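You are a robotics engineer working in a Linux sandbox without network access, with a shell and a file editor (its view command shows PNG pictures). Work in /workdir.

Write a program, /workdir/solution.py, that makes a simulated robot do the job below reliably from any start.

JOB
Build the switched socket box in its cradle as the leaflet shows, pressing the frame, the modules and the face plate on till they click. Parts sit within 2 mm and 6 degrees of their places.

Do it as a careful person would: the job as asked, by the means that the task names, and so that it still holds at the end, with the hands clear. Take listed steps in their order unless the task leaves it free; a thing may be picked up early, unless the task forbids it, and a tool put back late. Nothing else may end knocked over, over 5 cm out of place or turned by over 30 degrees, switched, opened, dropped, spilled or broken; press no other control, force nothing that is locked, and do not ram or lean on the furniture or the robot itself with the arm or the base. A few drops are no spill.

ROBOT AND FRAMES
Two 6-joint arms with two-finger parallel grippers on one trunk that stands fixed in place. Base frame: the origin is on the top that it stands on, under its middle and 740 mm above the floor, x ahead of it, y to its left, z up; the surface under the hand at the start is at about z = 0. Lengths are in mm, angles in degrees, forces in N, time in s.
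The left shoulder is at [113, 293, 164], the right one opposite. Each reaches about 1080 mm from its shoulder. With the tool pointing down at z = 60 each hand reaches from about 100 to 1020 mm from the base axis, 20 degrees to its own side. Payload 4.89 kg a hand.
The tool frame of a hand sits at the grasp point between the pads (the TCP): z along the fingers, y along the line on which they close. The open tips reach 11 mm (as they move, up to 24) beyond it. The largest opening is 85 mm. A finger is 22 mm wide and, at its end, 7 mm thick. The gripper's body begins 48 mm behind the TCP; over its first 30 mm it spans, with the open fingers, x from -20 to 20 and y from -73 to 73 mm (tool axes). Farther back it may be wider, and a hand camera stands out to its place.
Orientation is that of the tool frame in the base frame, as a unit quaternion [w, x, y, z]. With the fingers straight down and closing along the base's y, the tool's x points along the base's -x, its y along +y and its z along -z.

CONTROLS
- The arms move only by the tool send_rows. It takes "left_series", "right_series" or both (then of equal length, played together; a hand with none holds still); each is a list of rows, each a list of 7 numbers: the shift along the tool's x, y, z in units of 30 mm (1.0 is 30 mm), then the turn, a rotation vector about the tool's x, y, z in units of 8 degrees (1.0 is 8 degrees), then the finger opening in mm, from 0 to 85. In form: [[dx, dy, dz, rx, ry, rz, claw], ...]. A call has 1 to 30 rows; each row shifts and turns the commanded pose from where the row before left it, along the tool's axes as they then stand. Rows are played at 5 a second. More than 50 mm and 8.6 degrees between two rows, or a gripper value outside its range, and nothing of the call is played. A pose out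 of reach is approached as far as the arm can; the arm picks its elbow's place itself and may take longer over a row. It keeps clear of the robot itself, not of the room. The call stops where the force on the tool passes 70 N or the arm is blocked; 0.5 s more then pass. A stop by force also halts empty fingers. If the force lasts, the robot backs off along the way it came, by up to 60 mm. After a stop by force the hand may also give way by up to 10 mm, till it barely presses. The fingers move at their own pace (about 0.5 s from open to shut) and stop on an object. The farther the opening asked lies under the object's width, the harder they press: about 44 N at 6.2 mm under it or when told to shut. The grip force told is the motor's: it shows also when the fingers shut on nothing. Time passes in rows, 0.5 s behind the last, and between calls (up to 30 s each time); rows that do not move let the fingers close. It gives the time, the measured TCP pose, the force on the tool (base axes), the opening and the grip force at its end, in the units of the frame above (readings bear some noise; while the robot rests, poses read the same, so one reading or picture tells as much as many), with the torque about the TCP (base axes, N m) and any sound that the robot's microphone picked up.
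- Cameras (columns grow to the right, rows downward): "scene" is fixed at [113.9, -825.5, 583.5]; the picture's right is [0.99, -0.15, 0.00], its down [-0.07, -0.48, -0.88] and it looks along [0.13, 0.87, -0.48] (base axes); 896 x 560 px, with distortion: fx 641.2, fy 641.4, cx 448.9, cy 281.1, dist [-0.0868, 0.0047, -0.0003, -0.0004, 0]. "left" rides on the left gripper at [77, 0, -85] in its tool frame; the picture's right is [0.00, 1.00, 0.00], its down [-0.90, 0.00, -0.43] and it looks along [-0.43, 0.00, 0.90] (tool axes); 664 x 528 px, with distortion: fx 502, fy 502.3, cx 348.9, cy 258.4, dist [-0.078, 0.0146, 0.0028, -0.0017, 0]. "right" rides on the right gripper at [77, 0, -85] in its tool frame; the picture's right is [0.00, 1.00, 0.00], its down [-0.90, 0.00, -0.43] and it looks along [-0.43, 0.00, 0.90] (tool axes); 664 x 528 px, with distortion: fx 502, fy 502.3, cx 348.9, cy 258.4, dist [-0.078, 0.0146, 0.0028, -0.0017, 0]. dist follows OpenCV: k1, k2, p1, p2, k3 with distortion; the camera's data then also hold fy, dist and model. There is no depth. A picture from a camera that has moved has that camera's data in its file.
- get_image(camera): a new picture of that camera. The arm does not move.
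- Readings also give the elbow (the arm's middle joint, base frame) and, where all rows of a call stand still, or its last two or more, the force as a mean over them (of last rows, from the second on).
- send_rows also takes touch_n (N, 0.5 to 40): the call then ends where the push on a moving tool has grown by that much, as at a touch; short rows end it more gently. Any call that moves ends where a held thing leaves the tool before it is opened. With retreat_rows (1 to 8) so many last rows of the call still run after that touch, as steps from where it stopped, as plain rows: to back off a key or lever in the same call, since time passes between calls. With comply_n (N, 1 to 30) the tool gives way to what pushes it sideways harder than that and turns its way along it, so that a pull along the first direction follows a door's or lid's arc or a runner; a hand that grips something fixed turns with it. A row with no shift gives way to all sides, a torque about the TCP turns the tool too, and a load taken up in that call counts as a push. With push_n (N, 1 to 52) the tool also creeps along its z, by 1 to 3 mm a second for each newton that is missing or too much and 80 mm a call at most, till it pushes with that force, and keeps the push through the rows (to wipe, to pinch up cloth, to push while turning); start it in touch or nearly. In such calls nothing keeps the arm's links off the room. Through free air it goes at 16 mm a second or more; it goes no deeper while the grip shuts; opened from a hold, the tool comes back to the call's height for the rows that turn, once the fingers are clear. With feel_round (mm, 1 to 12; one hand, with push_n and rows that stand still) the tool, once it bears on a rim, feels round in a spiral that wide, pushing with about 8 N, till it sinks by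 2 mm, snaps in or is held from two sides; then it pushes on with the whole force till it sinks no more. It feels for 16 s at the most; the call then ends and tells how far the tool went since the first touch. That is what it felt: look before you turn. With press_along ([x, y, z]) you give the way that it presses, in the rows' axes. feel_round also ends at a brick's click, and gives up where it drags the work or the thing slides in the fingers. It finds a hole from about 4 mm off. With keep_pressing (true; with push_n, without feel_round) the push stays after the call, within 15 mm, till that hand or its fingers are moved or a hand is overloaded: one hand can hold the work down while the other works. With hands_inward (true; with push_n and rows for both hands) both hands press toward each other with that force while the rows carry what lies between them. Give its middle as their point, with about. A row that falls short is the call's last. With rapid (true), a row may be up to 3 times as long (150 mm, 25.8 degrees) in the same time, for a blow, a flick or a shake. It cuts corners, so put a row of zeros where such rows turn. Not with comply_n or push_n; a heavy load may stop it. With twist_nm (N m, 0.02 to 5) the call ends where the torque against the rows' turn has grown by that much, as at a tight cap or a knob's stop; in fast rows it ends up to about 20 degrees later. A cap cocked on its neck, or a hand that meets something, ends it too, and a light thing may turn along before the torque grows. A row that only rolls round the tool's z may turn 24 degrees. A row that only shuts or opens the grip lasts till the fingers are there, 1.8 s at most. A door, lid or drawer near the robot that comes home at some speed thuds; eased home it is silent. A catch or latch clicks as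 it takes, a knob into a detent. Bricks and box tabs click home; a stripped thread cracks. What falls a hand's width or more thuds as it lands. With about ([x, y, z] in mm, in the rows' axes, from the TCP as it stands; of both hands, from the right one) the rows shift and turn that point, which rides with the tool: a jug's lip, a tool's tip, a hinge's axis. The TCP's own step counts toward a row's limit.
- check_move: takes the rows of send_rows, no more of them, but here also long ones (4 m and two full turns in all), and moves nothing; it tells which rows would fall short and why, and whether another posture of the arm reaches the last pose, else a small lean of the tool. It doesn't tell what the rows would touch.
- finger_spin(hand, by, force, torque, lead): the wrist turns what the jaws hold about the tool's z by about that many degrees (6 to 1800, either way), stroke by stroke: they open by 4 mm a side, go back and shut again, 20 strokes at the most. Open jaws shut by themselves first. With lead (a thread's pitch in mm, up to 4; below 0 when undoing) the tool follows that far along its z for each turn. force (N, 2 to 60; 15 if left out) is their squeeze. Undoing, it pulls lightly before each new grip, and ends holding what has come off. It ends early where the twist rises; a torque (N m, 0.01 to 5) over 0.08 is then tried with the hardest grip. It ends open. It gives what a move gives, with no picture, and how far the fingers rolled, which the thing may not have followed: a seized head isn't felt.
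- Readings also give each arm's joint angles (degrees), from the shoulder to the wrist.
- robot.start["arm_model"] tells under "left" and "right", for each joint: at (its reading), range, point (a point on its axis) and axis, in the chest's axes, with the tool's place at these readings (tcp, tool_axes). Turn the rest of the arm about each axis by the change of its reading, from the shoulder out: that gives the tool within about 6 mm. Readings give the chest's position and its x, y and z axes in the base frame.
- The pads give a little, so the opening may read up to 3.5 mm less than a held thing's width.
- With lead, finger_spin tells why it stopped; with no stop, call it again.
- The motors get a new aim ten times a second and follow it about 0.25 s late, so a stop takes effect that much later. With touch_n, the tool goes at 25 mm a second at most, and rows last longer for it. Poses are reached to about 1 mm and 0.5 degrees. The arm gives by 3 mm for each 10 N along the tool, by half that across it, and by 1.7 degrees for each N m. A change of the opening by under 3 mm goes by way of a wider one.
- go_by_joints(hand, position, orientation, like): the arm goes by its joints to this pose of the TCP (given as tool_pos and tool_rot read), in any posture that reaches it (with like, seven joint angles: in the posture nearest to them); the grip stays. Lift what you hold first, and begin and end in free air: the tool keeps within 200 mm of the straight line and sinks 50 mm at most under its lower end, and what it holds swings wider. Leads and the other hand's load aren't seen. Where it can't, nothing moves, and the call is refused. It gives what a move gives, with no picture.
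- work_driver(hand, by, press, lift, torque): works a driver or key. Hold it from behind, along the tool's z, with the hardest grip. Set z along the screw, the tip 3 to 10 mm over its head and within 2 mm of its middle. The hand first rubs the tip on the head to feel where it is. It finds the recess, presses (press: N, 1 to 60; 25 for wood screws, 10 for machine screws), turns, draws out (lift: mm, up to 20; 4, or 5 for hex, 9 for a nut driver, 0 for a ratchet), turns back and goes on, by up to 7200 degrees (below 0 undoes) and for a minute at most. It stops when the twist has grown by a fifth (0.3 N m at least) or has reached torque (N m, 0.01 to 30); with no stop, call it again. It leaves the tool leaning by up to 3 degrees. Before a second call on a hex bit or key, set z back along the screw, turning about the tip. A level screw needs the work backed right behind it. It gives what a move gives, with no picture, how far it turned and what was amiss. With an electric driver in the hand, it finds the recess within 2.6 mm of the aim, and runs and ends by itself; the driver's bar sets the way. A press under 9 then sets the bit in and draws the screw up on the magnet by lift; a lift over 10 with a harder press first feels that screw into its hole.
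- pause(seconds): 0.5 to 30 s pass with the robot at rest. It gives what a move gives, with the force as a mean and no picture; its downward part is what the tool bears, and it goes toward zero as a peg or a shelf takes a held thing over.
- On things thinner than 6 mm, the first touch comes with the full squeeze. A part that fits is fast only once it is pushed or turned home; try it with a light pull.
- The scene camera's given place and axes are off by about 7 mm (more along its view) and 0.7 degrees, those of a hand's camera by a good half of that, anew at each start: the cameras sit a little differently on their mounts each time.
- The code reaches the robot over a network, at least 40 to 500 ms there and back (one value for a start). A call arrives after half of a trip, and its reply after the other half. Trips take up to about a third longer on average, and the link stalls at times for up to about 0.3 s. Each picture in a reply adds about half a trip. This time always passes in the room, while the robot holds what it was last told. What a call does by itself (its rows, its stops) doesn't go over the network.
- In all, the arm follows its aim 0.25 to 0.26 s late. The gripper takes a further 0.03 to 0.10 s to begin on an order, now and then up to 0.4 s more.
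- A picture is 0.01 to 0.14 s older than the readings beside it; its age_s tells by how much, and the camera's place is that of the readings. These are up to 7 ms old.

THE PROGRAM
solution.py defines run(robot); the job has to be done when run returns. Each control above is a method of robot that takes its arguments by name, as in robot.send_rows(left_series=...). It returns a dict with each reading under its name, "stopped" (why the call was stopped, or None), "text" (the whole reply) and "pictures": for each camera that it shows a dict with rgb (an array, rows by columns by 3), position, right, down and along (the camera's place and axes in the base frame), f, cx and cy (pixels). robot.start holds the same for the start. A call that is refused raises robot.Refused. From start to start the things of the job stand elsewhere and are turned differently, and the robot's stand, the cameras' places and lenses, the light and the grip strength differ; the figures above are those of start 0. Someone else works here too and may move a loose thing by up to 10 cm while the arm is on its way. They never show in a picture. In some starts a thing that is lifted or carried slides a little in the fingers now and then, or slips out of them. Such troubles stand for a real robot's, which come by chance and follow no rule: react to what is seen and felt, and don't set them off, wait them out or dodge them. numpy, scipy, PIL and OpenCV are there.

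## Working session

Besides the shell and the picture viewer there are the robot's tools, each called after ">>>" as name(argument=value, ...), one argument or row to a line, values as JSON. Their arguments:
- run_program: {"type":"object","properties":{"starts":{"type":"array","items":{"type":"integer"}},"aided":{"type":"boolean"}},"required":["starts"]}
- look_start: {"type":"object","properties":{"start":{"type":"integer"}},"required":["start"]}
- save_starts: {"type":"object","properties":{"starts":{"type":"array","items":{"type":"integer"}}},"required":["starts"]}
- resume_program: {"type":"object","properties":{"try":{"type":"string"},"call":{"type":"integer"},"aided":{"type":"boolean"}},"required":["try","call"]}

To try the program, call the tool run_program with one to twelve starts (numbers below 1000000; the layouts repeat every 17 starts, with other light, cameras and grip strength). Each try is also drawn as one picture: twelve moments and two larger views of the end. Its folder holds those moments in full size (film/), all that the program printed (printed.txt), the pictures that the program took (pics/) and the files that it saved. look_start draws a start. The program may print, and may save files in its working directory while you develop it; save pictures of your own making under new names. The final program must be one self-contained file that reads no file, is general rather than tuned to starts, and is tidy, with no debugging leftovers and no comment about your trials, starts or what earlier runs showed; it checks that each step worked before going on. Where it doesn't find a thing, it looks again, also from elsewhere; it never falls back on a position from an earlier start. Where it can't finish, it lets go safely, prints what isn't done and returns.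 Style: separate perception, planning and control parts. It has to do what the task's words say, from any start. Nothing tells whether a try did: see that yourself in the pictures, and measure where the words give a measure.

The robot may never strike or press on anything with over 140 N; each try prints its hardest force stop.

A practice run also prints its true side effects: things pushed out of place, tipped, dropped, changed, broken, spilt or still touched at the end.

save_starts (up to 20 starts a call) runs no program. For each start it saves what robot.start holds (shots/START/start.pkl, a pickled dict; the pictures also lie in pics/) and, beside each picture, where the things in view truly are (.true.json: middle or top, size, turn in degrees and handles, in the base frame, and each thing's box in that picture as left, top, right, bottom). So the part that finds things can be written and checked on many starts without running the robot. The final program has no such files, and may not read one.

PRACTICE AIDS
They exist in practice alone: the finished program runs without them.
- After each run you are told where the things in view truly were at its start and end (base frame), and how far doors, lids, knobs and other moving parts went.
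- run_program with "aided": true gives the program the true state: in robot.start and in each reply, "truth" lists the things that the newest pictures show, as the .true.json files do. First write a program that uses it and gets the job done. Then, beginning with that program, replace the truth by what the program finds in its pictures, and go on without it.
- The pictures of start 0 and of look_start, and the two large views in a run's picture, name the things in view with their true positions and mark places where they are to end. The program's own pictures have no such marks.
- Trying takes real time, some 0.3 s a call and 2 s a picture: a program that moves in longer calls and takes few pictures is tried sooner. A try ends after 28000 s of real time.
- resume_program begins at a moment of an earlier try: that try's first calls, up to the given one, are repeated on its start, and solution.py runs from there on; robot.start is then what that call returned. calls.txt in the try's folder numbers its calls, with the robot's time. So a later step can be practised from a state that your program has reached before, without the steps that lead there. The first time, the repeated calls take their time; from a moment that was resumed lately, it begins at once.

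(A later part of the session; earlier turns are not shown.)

```bash
cd /workdir/dev; ls ../runs | tail -30; cat L; cat sub.py; cat fake.py; cat debug.py
```

```text
011_start5
012_start2
013_start102
013_start103
013_start104
013_start105
013_start106
013_start107
013_start108
013_start111
013_start112
013_start113
013_start117
013_start118
014_start113
015_start113
016_start10
016_start6
017_start103
017_start106
017_start108
017_start109
017_start110
017_start112
017_start113
017_start114
017_start115
017_start116
017_start119
017_start122
#!/bin/bash
# L run from to  (call numbers)
awk -v a=${2:-0} -v b=${3:-99999} '$1>=a && $1<=b' /workdir/runs/*$1/log.txt | sed 's/the force on the tool changed by as much as was asked; the *c*//; s/stopped in row/row/; s/ hand):/)/; s/  */ /g; s/terminal block/term/g; s/cord entry/entry/g; s/z\[-*0. -*0. -*1.\] //g; s/TRUE err/T/' | cut -c1-${W:-175}
def sub(f,a,b):
    f='/workdir/dev/src/'+f if not f.startswith('/') else f
    import glob; f=glob.glob(f+'*')[0]
    s=open(f).read(); assert s.count(a)==1,(f,a,s.count(a)); open(f,'w').write(s.replace(a,b))
def between(f,a,b,new):
    import glob; f=glob.glob('/workdir/dev/src/'+f+'*')[0]
    s=open(f).read(); assert s.count(a)==1,(f,a,s.count(a)); i=s.index(a); j=s.index(b,i+len(a)) if b else len(s)
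    open(f,'w').write(s[:i]+new+s[j:])
from rv import *
import json
class Fake:
    """kinematics only"""
    class Refused(Exception): pass
    def __init__(s,start):
        s.start=pickle.load(open('/workdir/shots/%d/start.pkl'%start,'rb')); s.calls=0; s.rows=0
        s.state={k:v for k,v in s.start.items() if k!='pictures'}
        s.kin={k:Kinematics(s.start['arm_model'][k],np.array(s.start['chest position'])) for k in ('left','right')}
        s.tool={}
        for k in s.kin:
            w,x,y,z=s.start[k+'_tool_rot']; s.tool[k]=pose(Rotation.from_quat((x,y,z,w)).as_matrix(),s.start[k+'_tool_pos'])
    def send_rows(s,**kw):
        s.calls+=1
        for k in s.kin:
            for r in kw.get(k+'_series',[]):
                s.rows+=1
                s.tool[k]=s.tool[k]@twist(np.r_[np.array(r[:3])*30,np.array(r[3:6])*8]); s.state[k+'_opening']=r[6]
            x,y,z,w=Rotation.from_matrix(s.tool[k][:3,:3]).as_quat(); s.state[k+'_tool_rot']=[w,x,y,z]; s.state[k+'_tool_pos']=s.tool[k][:3,3]
            j=s.kin[k].joints(s.tool[k])
            if j is not None: s.state[k+'_joint angles']=np.insert(j,2,0)
        return dict(s.state,stopped=None,text='')
    def check_move(s,**kw): return dict(text='ok')
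    def get_image(s,camera): return dict(pictures=s.start['pictures'])
def truth(start):
    T={}
    for f in glob.glob('/workdir/shots/%d/pics/*.true.json'%start):
        d=json.load(open(f))
        for t in (d if isinstance(d,list) else d.get('things',d.get('truth'))):
            L=T.setdefault(t['name'],[])
            if not any(np.linalg.norm(np.subtract(u['centre'],t['centre']))<3 for u in L): L.append(t)
    return T
def setup(start):
    r=Fake(start); j=Job(r); T=truth(start); b=j.bench; j.hands.draw_in()
    c=T['socket back shell'][0]['centre'] if 'socket back shell' in T else np.round((np.array(T['grey mounting frame'][0]['centre'])-(25,190,0)-(230,-125,0))/50)*50+(185,-125,0); b.shell=shift(c[0],c[1],9)@turn('z',-90); b.board_turn=np.eye(4); b.located=True
    t=T.get('socket leaflet',[dict(centre=np.array(c)+(330,0,0),yaw=-90)])[0]; b.leaflet=shift(*t['centre'][:2],0)@turn('z',t['yaw']+90)@shift(-97)
    b.loose=[Sighting(NAME[n],truepose(t),.9,.9,1,200,True) for n in NAME for t in T.get(n,[])]
    return r,j,T
def restore(run,n):
    R=loadrun(run); x=R[n]; start=int(run.split('start')[1])%17
    r=Fake(start); j=Job(r); h=j.hands
    if h.arm.side!=x['side']: h.arm,h.other=h.other,h.arm
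    for a,t in ((h.arm,x['tool']),(h.other,h.other.kinematics.forward(PARKED)[0])):
        r.tool[a.side]=t; a.read(r.send_rows()); a.aim=a.tool; a.mount=x['mount']; a.calibrated=True
    b=bench_of(x); j.bench.__dict__.update({k:getattr(b,k) for k in ('shell','board_turn','leaflet','done','loose','located')})
    return r,j,R


# ---- development logging
import pickle, time, traceback, copy
_S = dict(clock=0.0, calls=0, depth=0, truth=[], views=[], t0=time.time(), fits=[], meas=[])
_NAME = {'green terminal block': TERMINAL, 'black cord entry': ENTRY, 'grey mounting frame': FRAME, 'red switch module': SWITCH, 'outlet module': OUTLET, 'face plate': PLATE}
def _log(*a):
    np.set_printoptions(precision=1, suppress=True, linewidth=200)
    with open('log.txt', 'a') as f: print('%4d %5.0f' % (_S['calls'], _S['clock']), ' ' * _S['depth'], *a, file=f)
def _fmt(x):
    if isinstance(x, Sighting): return '<%s %s t%.0f c%.2f e%.2f s%.1f%s>' % (x.kind.name, x.middle.round(), x.tilt, x.colours, x.edges, x.share, ' I' * x.inspected)
    if isinstance(x, Kind): return x.name
    if isinstance(x, Grasp): return 'G(w%.0f g%.0f %s%s)' % (x.width, x.gape, x.pose[:3, 3].round(), '' if x.rest is None else ' rest%s' % x.rest[2, :3].round())
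    if isinstance(x, View): return 'V%d' % x.number
    if isinstance(x, np.ndarray) and x.shape == (4, 4): return 'P%s z%s h%.1f' % (x[:3, 3].round(1), x[:3, 2].round(1), heading(x[:3, 0]))
    if isinstance(x, (list, tuple)): return '[' + ' '.join(map(_fmt, x[:7])) + ']'
    if isinstance(x, (float, np.floating)): return '%.1f' % x
    return str(x)[:60] if not callable(x) else ''
def _true(kind, middle):
    ts = [t for t in _S['truth'] if t['name'] in _NAME]
    if not ts: return ''
    t = min(ts, key=lambda t: np.linalg.norm(middle - t['centre']))
    return 'TRUE %s err%s yaw%.0f tilt%.0f' % ('' if _NAME[t['name']] is kind else t['name'] + '!!', (middle - t['centre']).round(1), t['yaw'], t['tilt'])
class _Robot:
    def __init__(self, robot): self.r, self.start, self.Refused = robot, robot.start, robot.Refused
    def __getattr__(self, name):
        def call(**k):
            _S['calls'] += 1
            o = getattr(self.r, name)(**k)
            _S['clock'] = o.get('clock', _S['clock'])
            if name == 'get_image' and 'truth' in o: _S['truth'] = o['truth']
            heard = [l for l in o['text'].splitlines() if l.startswith('heard')]
            if name == 'send_rows' and (o['stopped'] or heard):
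                side = 'left' if 'left_series' in k else 'right'
                _log('   !', str(o['stopped'])[:90], heard, o[side + '_tool_pos'], o[side + '_contact_force'], o[side + '_opening'])
            if name == 'check_move' and 'fall short' in o['text']: _log('   check:', o['text'][:200].replace('\n', ' '))
            return o
        return call
def _wrap(cls, name, after=None, quiet=False):
    f = getattr(cls, name)
    def g(self, *a, **k):
        if not quiet: _log(name, *map(_fmt, a))
        _S['depth'] += 1; _S['fits'].clear(); _S['meas'].clear()
        try: r = f(self, *a, **k)
        finally: _S['depth'] -= 1
        if after: after(self, r, *a)
        return r
    setattr(cls, name, g)
_look = Arm.look
def _look2(self):
    v = _look(self); v.number = _S['calls']; b = _S['job'].bench; h = _S['job'].hands.hold
    with open('views.pkl', 'ab') as f:
        pickle.dump(dict(n=v.number, side=self.side, tool=self.tool, mount=self.mount, opening=self.opening, truth=_S['truth'], focal=v.focal, centre=v.centre, dist=v.distortion,
                         shell=b.shell, board=b.board, leaflet=b.leaflet, done=set(b.done), loose=[(p.kind.name, p.pose, p.colours, p.edges, p.share, p.distance, p.inspected) for p in b.loose],
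                         hold=h and (h.kind.name, h.pose, h.width, h.seen)), f)
    return v
Arm.look = _look2
_fit, _meas = fit_edges, measure
def fit_edges(*a):
    r = _fit(*a); _S['fits'].append(r[1]); return r
def measure(*a):
    r = _meas(*a); _S['meas'].append(r); return r
def _hold_after(b, r, view, hold):
    placed = view.tool @ hold.pose; was = _S.get('hold'); _S['hold'] = hold.pose
    _log('  hold', _fmt(view), 'q%.2f/%.2f' % (_S['fits'][0], max(_S['fits'][1:])), 'in tool', apply(hold.pose, hold.kind.shape.middle), 'pitch%.1f' % np.degrees(np.arcsin(hold.pose[0, 2])),
         'h%.1f' % heading(placed[:3, 0]), _true(hold.kind, apply(placed, hold.kind.shape.middle)))
_wrap(Bench, 'track_hold', _hold_after, True)
_wrap(Bench, 'track_shell', lambda b, r, view, *a: _log('  shell', _fmt(view), 'q' + '/'.join('%.2f' % q for q in _S['fits']), _fmt(b.shell)), True)
_wrap(Bench, 'track_part', lambda b, r, view, part: _log('  part', _fmt(view), r, _fmt(_S['meas'][-1]), 'h%.1f' % heading(part.pose[:3, 0]), _true(part.kind, part.middle)), True)
_wrap(Bench, 'state_of', lambda b, r, views, step: _log('  state', step, _fmt(views), ['SEATED', 'ENTERED', 'ASTRAY'][r], *[_fmt(s) for s in _S['meas'][:1] + [max(_S['meas'], key=lambda s: s.merit)]], untwist(inverse(b.seat(step)) @ _S['meas'][0].pose)), True)
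_wrap(Bench, 'examine', lambda b, r, views, part: _log('  examined', _fmt(views), *[_fmt(p) + 'h%.1f ' % heading(p.pose[:3, 0]) + _true(p.kind, p.middle) for p in b.loose if np.linalg.norm(p.middle - part.middle) < 40]), True)
_wrap(Job, 'get_bearings', lambda j, r: (_log('  leaflet', _fmt(j.bench.leaflet), 'board', _fmt(j.bench.board)), [_log('   ', _fmt(p)) for p in j.bench.loose]))
_wrap(Job, 'calibrate', lambda j, r, c: _log('  cal', _fmt(r), _fmt(j.bench.shell), _fmt(j.hands.arm.mount), np.round(np.array(_S['fits'][-12:]) * 100)))
for _n in ('fetch', 'inspect', 'change_over', 'secure', 'inner_parts_in_place'): _wrap(Job, _n)
_wrap(Job, 'seek', lambda j, r, *a: _log('  sought', _fmt(r)), True)
_wrap(Hands, 'pick', lambda h, r, *a: _log('  picked', r, h.arm.side, h.arm.opening))
_wrap(Hands, 'insert', lambda h, r, *a: _log('  inserted', r))
_wrap(Hands, 'press', lambda h, r, *a: _log('  pressed', r))
_wrap(Hands, 'line_up', lambda h, r, step, height: _log('  lined', untwist(inverse(h.bench.seat(step)) @ h.arm.tool @ h.hold.pose)), True)
_wrap(Hands, 'let_go')
_wrap(Arm, 'feel_for_opening')
_wrap(Arm, 'go_back')
_wrap(Hands, 'lay_down')
_wrap(Hands, 'withdraw')
_wrap(Hands, 'travel', lambda h, r, goal, *a: r or _log('  no way', _fmt(goal)), True)
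_settle, _go = Arm.settle, Arm.go
def _settle2(self, goal, *a, **k):
    _S['trail'] = [untwist(inverse(goal) @ self.tool)]
    r = _settle(self, goal, *a, **k)
    with open('settle.txt', 'a') as f: print(_S['calls'], a, ' | '.join(' '.join('%.2f' % x for x in v) for v in _S.pop('trail')), file=f)
    return r
def _go2(self, goal, **k):
    r = _go(self, goal, **k); _S.get('trail', []).append(untwist(inverse(goal) @ self.tool)); return r
Arm.settle, Arm.go = _settle2, _go2
_init, _proceed, _run = Job.__init__, Job.proceed, run
def _init2(self, robot): _init(self, robot); _S['job'] = self
def _proceed2(self):
    try: _proceed(self)
    except Exception as e:
        _log('SETBACK', repr(e)[:200]); raise
Job.__init__, Job.proceed = _init2, _proceed2
def run(robot):
    try: _run(_Robot(robot))
    except Exception:
        _log(traceback.format_exc()); print(traceback.format_exc()[-700:])
    _log('END cpu %.0f real %.0f' % (time.process_time(), time.time() - _S['t0']))
```

```bash
cd /workdir/dev; grep -n "Setback" ../runs/017_start116/printed.txt | head -20; grep -n "Setback" ../runs/017_start108/printed.txt | head; grep -n "Setback" ../runs/017_start114/printed.txt | head -20;  grep -n "Setback" ../runs/017_start106/printed.txt | head -20
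```

```text
1:Setback: there is no way to the box with the cord entry.
2:Setback: there is no place to lay the cord entry.
3:Setback: there is no place to lay the cord entry.
4:Setback: there is no place to lay the cord entry.
5:Setback: there is no place to lay the cord entry.
6:Setback: there is no place to lay the cord entry.
7:Setback: there is no place to lay the cord entry.
8:Setback: there is no place to lay the cord entry.
9:Setback: there is no place to lay the cord entry.
10:Setback: there is no place to lay the cord entry.
11:Setback: there is no place to lay the cord entry.
12:Setback: there is no place to lay the cord entry.
1:Setback: there is no place to lay the switch.
1:Setback: the outlet has slipped out of the fingers.
2:Setback: the outlet no longer lies where it was seen.
3:Setback: the outlet has slipped out of the fingers.
4:Setback: the outlet no longer lies where it was seen.
1:Setback: the terminal block is not in its place.
```

```bash
cd /workdir/dev; grep -n "SETBACK" ../runs/017_start116/log.txt | head -2; W=200 ./L 017_start116 90 135 | head -50; echo ------; grep -n "SETBACK" ../runs/017_start114/log.txt; W=200 ./L 017_start114 255 300
```

```text
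78: 138   224  SETBACK Setback('there is no way to the box with the cord entry')
93: 139   224  SETBACK Setback('there is no place to lay the cord entry')
 94 158 examined [V91 V94] <entry [192. 250. 8.] t0 c0.80 e0.82 s1.0 I>h41.8 T[-0.6 0. -0.6] yaw-139 tilt0
 94 158 pick <entry [192. 250. 8.] t0 c0.80 e0.82 s1.0 I> G(w9 g23 [-0. 0. 33.])
 97 166 part V97 True <entry [192. 250. 8.] t0 c0.86 e0.73 s1.0> h41.3 T[-0.7 0.1 -0.6] yaw-139 tilt0
 103 173 hold V103 q0.73/0.78 in tool [-1. 0.2 24.4] pitch0.3 h-138.5 T[ 0.7 0.8 -0.7] yaw-139 tilt0
 103 173 picked True right 8.4
 103 173 insert 1
 106 177 hold V106 q0.53/0.54 in tool [-1. 0.2 24.4] pitch0.3 h-90.3 T[-0.3 0.7 -1.4] yaw-90 tilt1
 106 177 shell V106 q0.60 P[285. -24.9 9.1] h-89.9
 108 180 hold V108 q0.53/0.54 in tool [-1. 0.2 24.4] pitch0.3 h-89.8 T[-0.3 0.4 -1.2] yaw-90 tilt0
 108 180 shell V108 q0.60 P[285. -24.8 9.2] h-89.8
 110 182 lined [-0.5 0.2 21.9 -0. -0.1 0.1]
 111 184 ! row 7 (right) [] [256.6, 2.7, 67.4] [0.3, -0.2, -0.7] 8.4
 113 186 hold V113 q0.52/0.54 in tool [-1. 0.2 24.4] pitch0.3 h-89.7 T[-0.6 0.7 -1.5] yaw-90 tilt0
 113 186 shell V113 q0.60 P[284.9 -25.2 9.1] h-89.7
 114 188 lined [ 0.2 -0.3 21.4 -0. -0.1 0. ]
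 115 190 ! row 6 (right) [] [256.3, 1.8, 68.5] [0.4, 0.9, 0.2] 8.4
 115 190 feel_for_opening
 116 194 ! row 5 (right) it sank and bears again, or is held from two sides; the com [] [256.6, 2.5, 52.9] [-1.3, 0.5, 2.6] 8.4
 116 194 let_go 8.0
 118 197 inserted False
 118 197 secure 1
 124 202 shell V124 q0.72 P[285.3 -25.4 9.1] h-90.0
 124 202 state 1 [V121 V124] SEATED <entry [256. 2. 30.] t0 c0.51 e0.70 s0.9> <entry [256. 2. 30.] t0 c0.51 e0.70 s0.9> [ 0.3 -0.2 -0.5 -0.2 -0.2 0.5]
 124 202 fetch 2
 124 202 inspect <entry [205. 337. 8.] t0 c0.68 e0.97 s1.0>
 130 210 examined [V127 V130] <entry [205. 336. 9.] t0 c0.70 e0.85 s1.0 I>h172.9 T[-0.1 0.3 -0.5] yaw-7 tilt0
 130 210 pick <entry [205. 336. 9.] t0 c0.70 e0.85 s1.0 I> G(w9 g23 [-4. 0. 35.])
 133 218 part V133 True <entry [205. 336. 8.] t0 c0.67 e0.76 s1.0> h172.9 T[-0.1 0.3 -0.5] yaw-7 tilt0
------
151: 254   402  SETBACK Setback('the outlet has slipped out of the fingers')
158: 267   428  SETBACK Setback('the outlet no longer lies where it was seen')
168: 285   459  SETBACK Setback('the outlet has slipped out of the fingers')
175: 298   483  SETBACK Setback('the outlet no longer lies where it was seen')
 257 407 sought None
 257 407 fetch 5
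 257 407 inspect <outlet [285. -88. 19.] t83 c0.70 e0.68 s1.0>
 263 414 examined [V260 V263] <outlet [285. -88. 19.] t83 c0.62 e0.63 s1.0 I>h-3.0 T[-0.8 0.4 0.2] yaw177 tilt84
 263 414 pick <outlet [285. -88. 19.] t83 c0.62 e0.63 s1.0 I> G(w40 g54 [31. 0. 28.] rest[0. 0. 1.])
 267 428 part V267 False <outlet [285. -88. 19.] t83 c-0.06 e0.99 s0.1> h-3.0 T[-0.8 0.4 0.2] yaw177 tilt84
 267 428 SETBACK Setback('the outlet no longer lies where it was seen')
 268 430 fetch 5
 268 430 inspect <outlet [285. -88. 19.] t83 c0.62 e0.63 s1.0>
 274 436 examined [V271 V274] <outlet [285. -88. 19.] t83 c0.64 e0.57 s1.0 I>h-2.8 T[-0.8 0.4 0.4] yaw177 tilt84
 274 436 pick <outlet [285. -88. 19.] t83 c0.64 e0.57 s1.0 I> G(w34 g48 [16. 0. 6.] rest[1. 0. 0.])
 277 447 part V277 True <outlet [285. -88. 19.] t83 c0.70 e0.60 s0.8> h-1.6 T[-0.6 0.2 0.3] yaw177 tilt84
 282 454 hold V282 q0.70/0.79 in tool [ 9.1 0.1 15.1] pitch83.4 h-1.8 T[ 0.2 0.3 -0. ] yaw177 tilt84
 282 454 picked True right 33.9
 282 454 lay_down P[13.6 0. 8.4] z[-1. 0. 0.1] h0.0
 285 459 ! row 2 (right) [] [330.1, -90.4, 54.5] [-0.3, -1.0, 1.3] 22.2
 285 459 SETBACK Setback('the outlet has slipped out of the fingers')
 288 461 sought None
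 288 461 fetch 5
 288 461 inspect <outlet [325. -91. 19.] t83 c0.71 e0.77 s1.0>
 294 469 examined [V291 V294] <outlet [325. -91. 19.] t84 c0.73 e0.69 s1.0 I>h-1.7 T[-0.2 -0.1 0.5] yaw178 tilt84
 294 469 pick <outlet [325. -91. 19.] t84 c0.73 e0.69 s1.0 I> G(w40 g54 [14. 0. 29.] rest[0. 0. 1.])
 298 483 part V298 False <outlet [325. -91. 19.] t84 c-0.99 e0.00 s1.0> h-1.7 T[-22.2 -81.1 0.5] yaw174 tilt84
 298 483 SETBACK Setback('the outlet no longer lies where it was seen')
 299 485 fetch 5
 299 485 inspect <outlet [325. -91. 19.] t84 c0.73 e0.69 s1.0>
```

```bash
cd /workdir/dev; grep -h " state 0 " ../runs/01[3-7]_*/log.txt | sed 's/.*state 0 \[[^]]*\] //; s/<terminal block//g' | cut -c1-150 | head -70
```

```text
SEATED  [288.  75.  20.] t1 c0.41 e0.70 s1.0>  [288.  75.  20.] t1 c0.41 e0.70 s1.0> [ 0.1 -0.   0.5 -0.1  0.8 -0.4]
SEATED  [287.  75.  20.] t2 c0.34 e0.74 s1.0>  [287.  75.  20.] t2 c0.34 e0.74 s1.0> [-0.   0.1  0.4 -0.3  2.3 -0. ]
SEATED  [288.  75.  20.] t2 c0.40 e0.63 s1.0>  [288.  75.  20.] t2 c0.40 e0.63 s1.0> [-0.4 -0.3  0.5 -0.2  1.8 -0.2]
SEATED  [236.  25.  20.] t0 c0.34 e0.78 s1.0>  [236.  25.  20.] t0 c0.34 e0.79 s1.0> [-0.   0.1  0.7 -0.2  0.1 -0.2]
SEATED  [236.  24.  20.] t0 c0.25 e0.76 s1.0>  [236.  24.  20.] t0 c0.25 e0.76 s1.0> [-0.4  0.1  0.9 -0.2  0.3 -0.1]
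ENTERED  [286. -25.  20.] t1 c0.52 e0.73 s1.0>  [286. -25.  21.] t2 c0.52 e0.74 s1.0> [ 0.3  0.3  1.3 -0.3 -1.4 -0.2]
SEATED  [286. -25.  20.] t1 c0.53 e0.80 s1.0>  [286. -25.  20.] t1 c0.53 e0.80 s1.0> [ 0.2  0.1  1.  -0.2 -1.3  0.1]
SEATED  [287. -25.  20.] t1 c0.48 e0.84 s1.0>  [287. -25.  20.] t1 c0.48 e0.84 s1.0> [-0.5  0.3  0.9 -0.3  0.8 -0.2]
SEATED  [287. -74.  20.] t0 c0.44 e0.77 s1.0>  [287. -74.  20.] t0 c0.44 e0.77 s1.0> [-0.2  0.4  0.6  0.2  0.1 -0.1]
SEATED  [287.  24.  20.] t0 c0.40 e0.82 s1.0>  [287.  24.  20.] t0 c0.40 e0.82 s1.0> [-0.1 -0.6  0.5 -0.4  0.2 -0.1]
SEATED  [286.  25.  20.] t1 c0.30 e0.83 s1.0>  [286.  25.  20.] t1 c0.30 e0.83 s1.0> [-0.6 -0.3  0.8 -0.1  1.4 -0.1]
SEATED  [287.  75.  20.] t2 c0.35 e0.66 s1.0>  [287.  75.  20.] t2 c0.35 e0.66 s1.0> [ 0.5  0.4  1.   0.  -2.  -0.2]
SEATED  [288.  75.  20.] t0 c0.35 e0.74 s1.0>  [288.  75.  20.] t0 c0.35 e0.74 s1.0> [ 0.   0.5  1.  -0.3  0.1 -0. ]
SEATED  [ 287. -125.   20.] t1 c0.47 e0.77 s1.0>  [ 287. -125.   20.] t1 c0.47 e0.77 s1.0> [ 0.3 -0.2  0.9 -0.3 -0.9 -0.1]
SEATED  [ 287. -126.   20.] t1 c0.37 e0.82 s1.0>  [ 287. -126.   20.] t1 c0.37 e0.83 s1.0> [-0.5 -0.3  0.9 -0.2  0.7 -0.1]
SEATED  [287. -25.  20.] t0 c0.35 e0.81 s1.0>  [287. -25.  20.] t0 c0.35 e0.81 s1.0> [-0.   0.3  1.   0.1 -0.2  0.2]
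SEATED  [286. -25.  20.] t1 c0.26 e0.86 s1.0>  [286. -25.  20.] t1 c0.26 e0.86 s1.0> [-0.6  0.3  0.8 -0.   1.   0.1]
ENTERED  [186. -25.  20.] t0 c0.27 e0.86 s1.0>  [186. -25.  20.] t0 c0.27 e0.86 s1.0> [-0.6 -0.2  1.2  0.   0.4  0.2]
SEATED  [186. -25.  20.] t0 c0.36 e0.81 s1.0>  [186. -25.  20.] t0 c0.36 e0.82 s1.0> [-0.2 -0.3  1.1 -0.2 -0.3  0.5]
ENTERED  [187. -25.  21.] t0 c0.34 e0.81 s1.0>  [187. -25.  21.] t0 c0.34 e0.82 s1.0> [-0.3  0.2  1.9  0.1  0.2  0.1]
SEATED  [187. -26.  20.] t1 c0.35 e0.83 s1.0>  [187. -26.  20.] t1 c0.34 e0.84 s1.0> [-0.2 -0.6  1.  -0.4 -0.6 -0.1]
ENTERED  [187. -25.  20.] t1 c0.22 e0.85 s1.0>  [187. -25.  20.] t1 c0.22 e0.85 s1.0> [-0.4 -0.3  1.2 -0.1  0.8 -0.2]
ENTERED  [187. -26.  20.] t1 c0.23 e0.83 s1.0>  [187. -26.  20.] t1 c0.23 e0.83 s1.0> [-0.2 -0.4  1.3 -0.  -1.1  0.1]
SEATED  [187. -25.  20.] t0 c0.35 e0.75 s1.0>  [187. -25.  20.] t0 c0.35 e0.75 s1.0> [ 0.1 -0.6  0.9  0.2 -0.3  0.2]
SEATED  [187. -25.  20.] t1 c0.31 e0.80 s1.0>  [187. -25.  20.] t1 c0.31 e0.80 s1.0> [-0.  -0.6  0.9  0.3 -0.5 -0.1]
SEATED  [237.  25.  20.] t0 c0.47 e0.78 s1.0>  [237.  25.  20.] t1 c0.48 e0.78 s1.0> [ 0.3  0.   1.  -0.3 -0.4  0.5]
SEATED  [237.  25.  20.] t1 c0.45 e0.84 s1.0>  [237.  25.  20.] t1 c0.44 e0.84 s1.0> [-0.5 -0.2  0.7 -0.4  0.8  0.3]
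SEATED  [236.  25.  20.] t1 c0.41 e0.77 s1.0>  [236.  25.  20.] t1 c0.41 e0.77 s1.0> [ 0.  -0.6  0.6 -0.2 -0.6 -0.5]
SEATED  [236.  25.  20.] t1 c0.37 e0.82 s1.0>  [236.  25.  20.] t1 c0.37 e0.82 s1.0> [-0.5 -0.4  0.8 -0.4  0.9 -0.2]
SEATED  [ 237. -126.   20.] t1 c0.44 e0.77 s1.0>  [ 237. -126.   20.] t1 c0.44 e0.77 s1.0> [-0.1 -0.5  1.  -0.5  0.6  0. ]
SEATED  [ 236. -125.   20.] t1 c0.46 e0.86 s1.0>  [ 236. -125.   20.] t1 c0.46 e0.87 s1.0> [-0.6 -0.5  0.7 -0.4  0.5 -0.2]
SEATED  [238.  25.  20.] t1 c0.33 e0.72 s1.0>  [238.  25.  20.] t1 c0.33 e0.72 s1.0> [ 0.5  0.   1.1 -0.2 -1.3  0. ]
SEATED  [236.  25.  20.] t3 c0.28 e0.62 s1.0>  [236.  25.  20.] t3 c0.28 e0.62 s1.0> [-0.8  0.7  0.7  1.8  2.1  0.7]
ENTERED  [287.  25.  20.] t1 c0.38 e0.79 s1.0>  [287.  25.  20.] t1 c0.38 e0.79 s1.0> [-0.2  0.6  1.3 -0.2  0.5  0.1]
SEATED  [287.  25.  20.] t1 c0.34 e0.79 s1.0>  [287.  25.  20.] t1 c0.34 e0.79 s1.0> [-0.2  0.1  1.  -0.1  1.2  0.1]
ENTERED  [286.  26.  21.] t2 c0.32 e0.79 s1.0>  [286.  26.  21.] t2 c0.32 e0.79 s1.0> [-0.3  0.6  1.7  0.2  2.2  0.1]
ENTERED  [287.  26.  21.] t0 c0.29 e0.83 s1.0>  [287.  26.  21.] t0 c0.30 e0.83 s1.0> [-0.2  0.3  1.5  0.2 -0.4  0.1]
ENTERED  [286.  26.  21.] t0 c0.39 e0.79 s1.0>  [286.  26.  21.] t0 c0.39 e0.79 s1.0> [-0.4  0.5  1.4 -0.1  0.3  0. ]
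SEATED  [287.  25.  20.] t0 c0.36 e0.82 s1.0>  [287.  25.  20.] t0 c0.36 e0.82 s1.0> [-0.3 -0.1  1.1 -0.   0.5 -0. ]
SEATED  [287.  25.  20.] t1 c0.32 e0.80 s1.0>  [287.  25.  21.] t1 c0.33 e0.80 s1.0> [-0.1 -0.3  1.2 -0.6 -0.4 -0.4]
SEATED  [ 286. -125.   20.] t1 c0.43 e0.78 s1.0>  [ 286. -125.   20.] t1 c0.43 e0.79 s1.0> [-0.1 -0.5  0.6 -0.5 -1.  -0.2]
ENTERED  [ 286. -125.   20.] t1 c0.45 e0.75 s1.0>  [ 286. -125.   20.] t1 c0.45 e0.75 s1.0> [-0.1 -0.2  1.2 -0.2 -0.6  0. ]
SEATED  [ 286. -126.   20.] t1 c0.47 e0.74 s1.0>  [ 286. -126.   20.] t1 c0.47 e0.75 s1.0> [ 0.1 -0.7  0.6 -0.2 -0.8 -0.1]
SEATED  [ 286. -126.   20.] t0 c0.39 e0.82 s1.0>  [ 286. -126.   20.] t1 c0.39 e0.82 s1.0> [-0.4 -0.5  0.7 -0.4  0.3 -0. ]
SEATED  [287.  75.  20.] t3 c0.31 e0.63 s1.0>  [287.  75.  20.] t3 c0.31 e0.63 s1.0> [ 0.5  0.1  0.6  0.1 -3.   0.4]
SEATED  [287.  75.  20.] t1 c0.35 e0.73 s1.0>  [287.  75.  20.] t1 c0.35 e0.73 s1.0> [-0.3 -0.3  0.8 -0.8  0.5  0. ]
SEATED  [287. -25.  20.] t2 c0.27 e0.53 s1.0>  [288. -25.  20.] t3 c0.23 e0.59 s1.0> [-0.4 -0.3  0.7 -1.1  1.2  0.5]
SEATED  [286. -25.  20.] t0 c0.30 e0.77 s1.0>  [286. -25.  20.] t0 c0.29 e0.78 s1.0> [ 0.3 -0.6  0.6 -0.3 -0.3 -0. ]
SEATED  [237.  25.  20.] t0 c0.47 e0.71 s1.0>  [237.  25.  20.] t0 c0.47 e0.72 s1.0> [ 0.3  0.4  1.1 -0.2  0.  -0.5]
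SEATED  [237.  26.  20.] t1 c0.38 e0.74 s1.0>  [237.  26.  20.] t1 c0.38 e0.74 s1.0> [ 0.4  0.4  1.1 -0.3 -0.7 -0.2]
SEATED  [236. -75.  20.] t1 c0.42 e0.75 s1.0>  [236. -75.  20.] t1 c0.42 e0.76 s1.0> [-0.1  0.1  1.  -0.3 -0.7  0.1]
SEATED  [236. -75.  20.] t1 c0.42 e0.81 s1.0>  [236. -75.  20.] t1 c0.42 e0.81 s1.0> [-0.5 -0.1  0.7 -0.5  0.5 -0.1]
ENTERED  [288. -75.  21.] t2 c0.27 e0.72 s1.0>  [288. -75.  21.] t2 c0.27 e0.72 s1.0> [ 0.8 -0.4  1.4 -0.3 -1.5  0.3]
SEATED  [288. -75.  20.] t1 c0.27 e0.65 s1.0>  [288. -75.  20.] t1 c0.27 e0.65 s1.0> [ 0.5 -0.3  1.2 -0.5 -1.2 -0.1]
SEATED  [287. -75.  20.] t1 c0.35 e0.84 s1.0>  [287. -75.  20.] t1 c0.36 e0.84 s1.0> [-0.3  0.2  1.  -0.3  0.9 -0. ]
SEATED  [287. -24.  20.] t2 c0.01 e0.64 s1.0>  [287. -24.  20.] t2 c0.01 e0.64 s1.0> [ 0.6  0.4  0.6 -0.4 -1.7  0.5]
SEATED  [287.  75.  20.] t0 c0.31 e0.63 s1.0>  [287.  75.  20.] t0 c0.31 e0.63 s1.0> [-0.2 -0.5  1.2 -0.3 -0.2  0.3]
SEATED  [286.  74.  20.] t1 c0.36 e0.85 s1.0>  [286.  74.  20.] t1 c0.36 e0.85 s1.0> [-0.5 -0.4  1.  -0.3  0.7  0.1]
SEATED  [286. -75.  20.] t1 c0.55 e0.76 s1.0>  [286. -75.  20.] t1 c0.56 e0.76 s1.0> [-0.1 -0.3  1.1 -0.5 -0.7  0.1]
SEATED  [287. -75.  20.] t1 c0.52 e0.79 s1.0>  [287. -75.  20.] t1 c0.53 e0.79 s1.0> [-0.6 -0.6  0.5 -0.8  0.7 -0.4]
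```

```bash
cd /workdir/dev; grep -h " state [12] " ../runs/017_*/log.txt | sed 's/.*state [12] \[[^]]*\] //; s/<cord entry//g' | awk '{print $1, $(NF-6),$(NF-5),$(NF-4),$(NF-3),$(NF-2),$(NF-1),$NF}' | head -50; grep -h -i "terminal" ../runs/017_start103/*.txt | grep -v "^ *[0-9]" | head -5; ls ../runs/017_start103
```

```text
SEATED [ 0.3 0.3 -0.2 1.6 -0.2 0.3]
SEATED [ 0. 0. -0.5 1. 0.1 0.3]
SEATED s0.9> [-0.3 0.2 -0.6 1.2 0. 0.2]
SEATED s0.9> [-0.3 -0.4 -1.1 0.5 -0.2 -0.1]
SEATED s0.9> [-0.2 0.1 -0.3 1.3 -0.6 -0.5]
SEATED s0.9> [-0. -0.1 -0.2 1.4 0.1 0.4]
SEATED s0.9> [-0.7 0.1 1. 0.5 0.1 -0.4]
SEATED s0.9> [-0.6 -0. 1. 0.3 0. 0.2]
SEATED s1.0> [-0.3 -0.1 0.2 1.4 -0.3 0.1]
SEATED s0.9> [-0.3 -0.4 0.5 1.4 0.2 0.6]
SEATED 0.3 -0.6 -0.5 -0.4 0. 1. ]
SEATED [ 0.2 0.4 -0.4 1.4 0.2 0.8]
SEATED s1.0> [0.3 0.1 0.7 0.9 0.5 0.5]
SEATED s0.9> [-0.1 0.4 0.3 0.7 0.3 1.3]
SEATED [ 0.3 -0.2 0.2 0.5 0.5 -0.5]
SEATED [ 0.3 0.2 0.3 0.8 -0.7 0.7]
SEATED s0.9> [-0.4 0.5 -0.6 1.4 -0.5 0.1]
SEATED s0.9> [-0.2 0.2 -0.3 1.7 0.3 0.4]
SEATED s0.9> [-0.5 0.2 -0.3 0.4 0.1 -0.3]
SEATED s0.9> [-0.1 -0.1 -0.2 0.9 0. 0.2]
SEATED s0.9> [-0.3 0.3 -0.6 1.3 -0.6 -0.3]
SEATED [ 0.6 0.8 -0.6 1.2 0.1 0.6]
SEATED [-0.2 -0.4 -0.2 0.6 0.2 0. ]
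SEATED [ 0.7 0.1 -0.6 -0.1 0.3 0.2]
SEATED [ 0.3 -0.2 0.1 1.4 -0.1 0.4]
SEATED s1.0> [-0.3 -0. 0.1 1.7 -0.2 0.3]
SEATED [ 0.1 -0.2 0. 0.4 -0. -0.2]
SEATED s0.9> [-0.3 0.1 0. 0.5 -0.1 0.4]
SEATED [ 0.4 0.1 -0.1 1.7 -0.3 -0.3]
SEATED [ 0.3 0.2 -0.2 1.6 0. 0.5]
SEATED [ 0.5 -0.2 0.3 0.6 0.5 -0.4]
SEATED [ 0.6 -0. -0.1 0.1 -0.5 0.6]
SEATED [ 0.3 -0.1 0.2 -0.5 -0.3 -0.3]
SEATED s1.0> [-0.2 -0. 0.1 1.5 0.2 0.5]
SEATED [-0.1 -0.2 -0. 0.3 0.3 -1. ]
SEATED s0.9> [-0.2 -0. 0. 0. 0.4 0.6]
SEATED [ 0.3 -0.2 -0.5 -0.2 -0.2 0.5]
SEATED [-0.2 0.2 -0.2 1.2 -0.3 -0. ]
SEATED [ 0.4 -0.1 -0.1 1.3 0.3 0.2]
SEATED s0.9> [-0.2 -0.1 -0.1 0.6 0.3 0.2]
SEATED [ 0.6 -0.2 -0.3 0.5 -0.1 0.1]
SEATED 0.5 -0.3 -0.1 1.2 -0.1 -0. ]
SEATED s0.9> [-0.1 0.5 -0.4 0.7 0.4 0.5]
SEATED [ 0.2 -0.5 -0.6 0.1 0.4 -0.4]
SEATED [ 0.2 0.3 -0.4 0.5 -0.3 0.2]
calls.txt
film
film.png
log.txt
pics
printed.txt
settle.txt
solution.py
views.pkl
```

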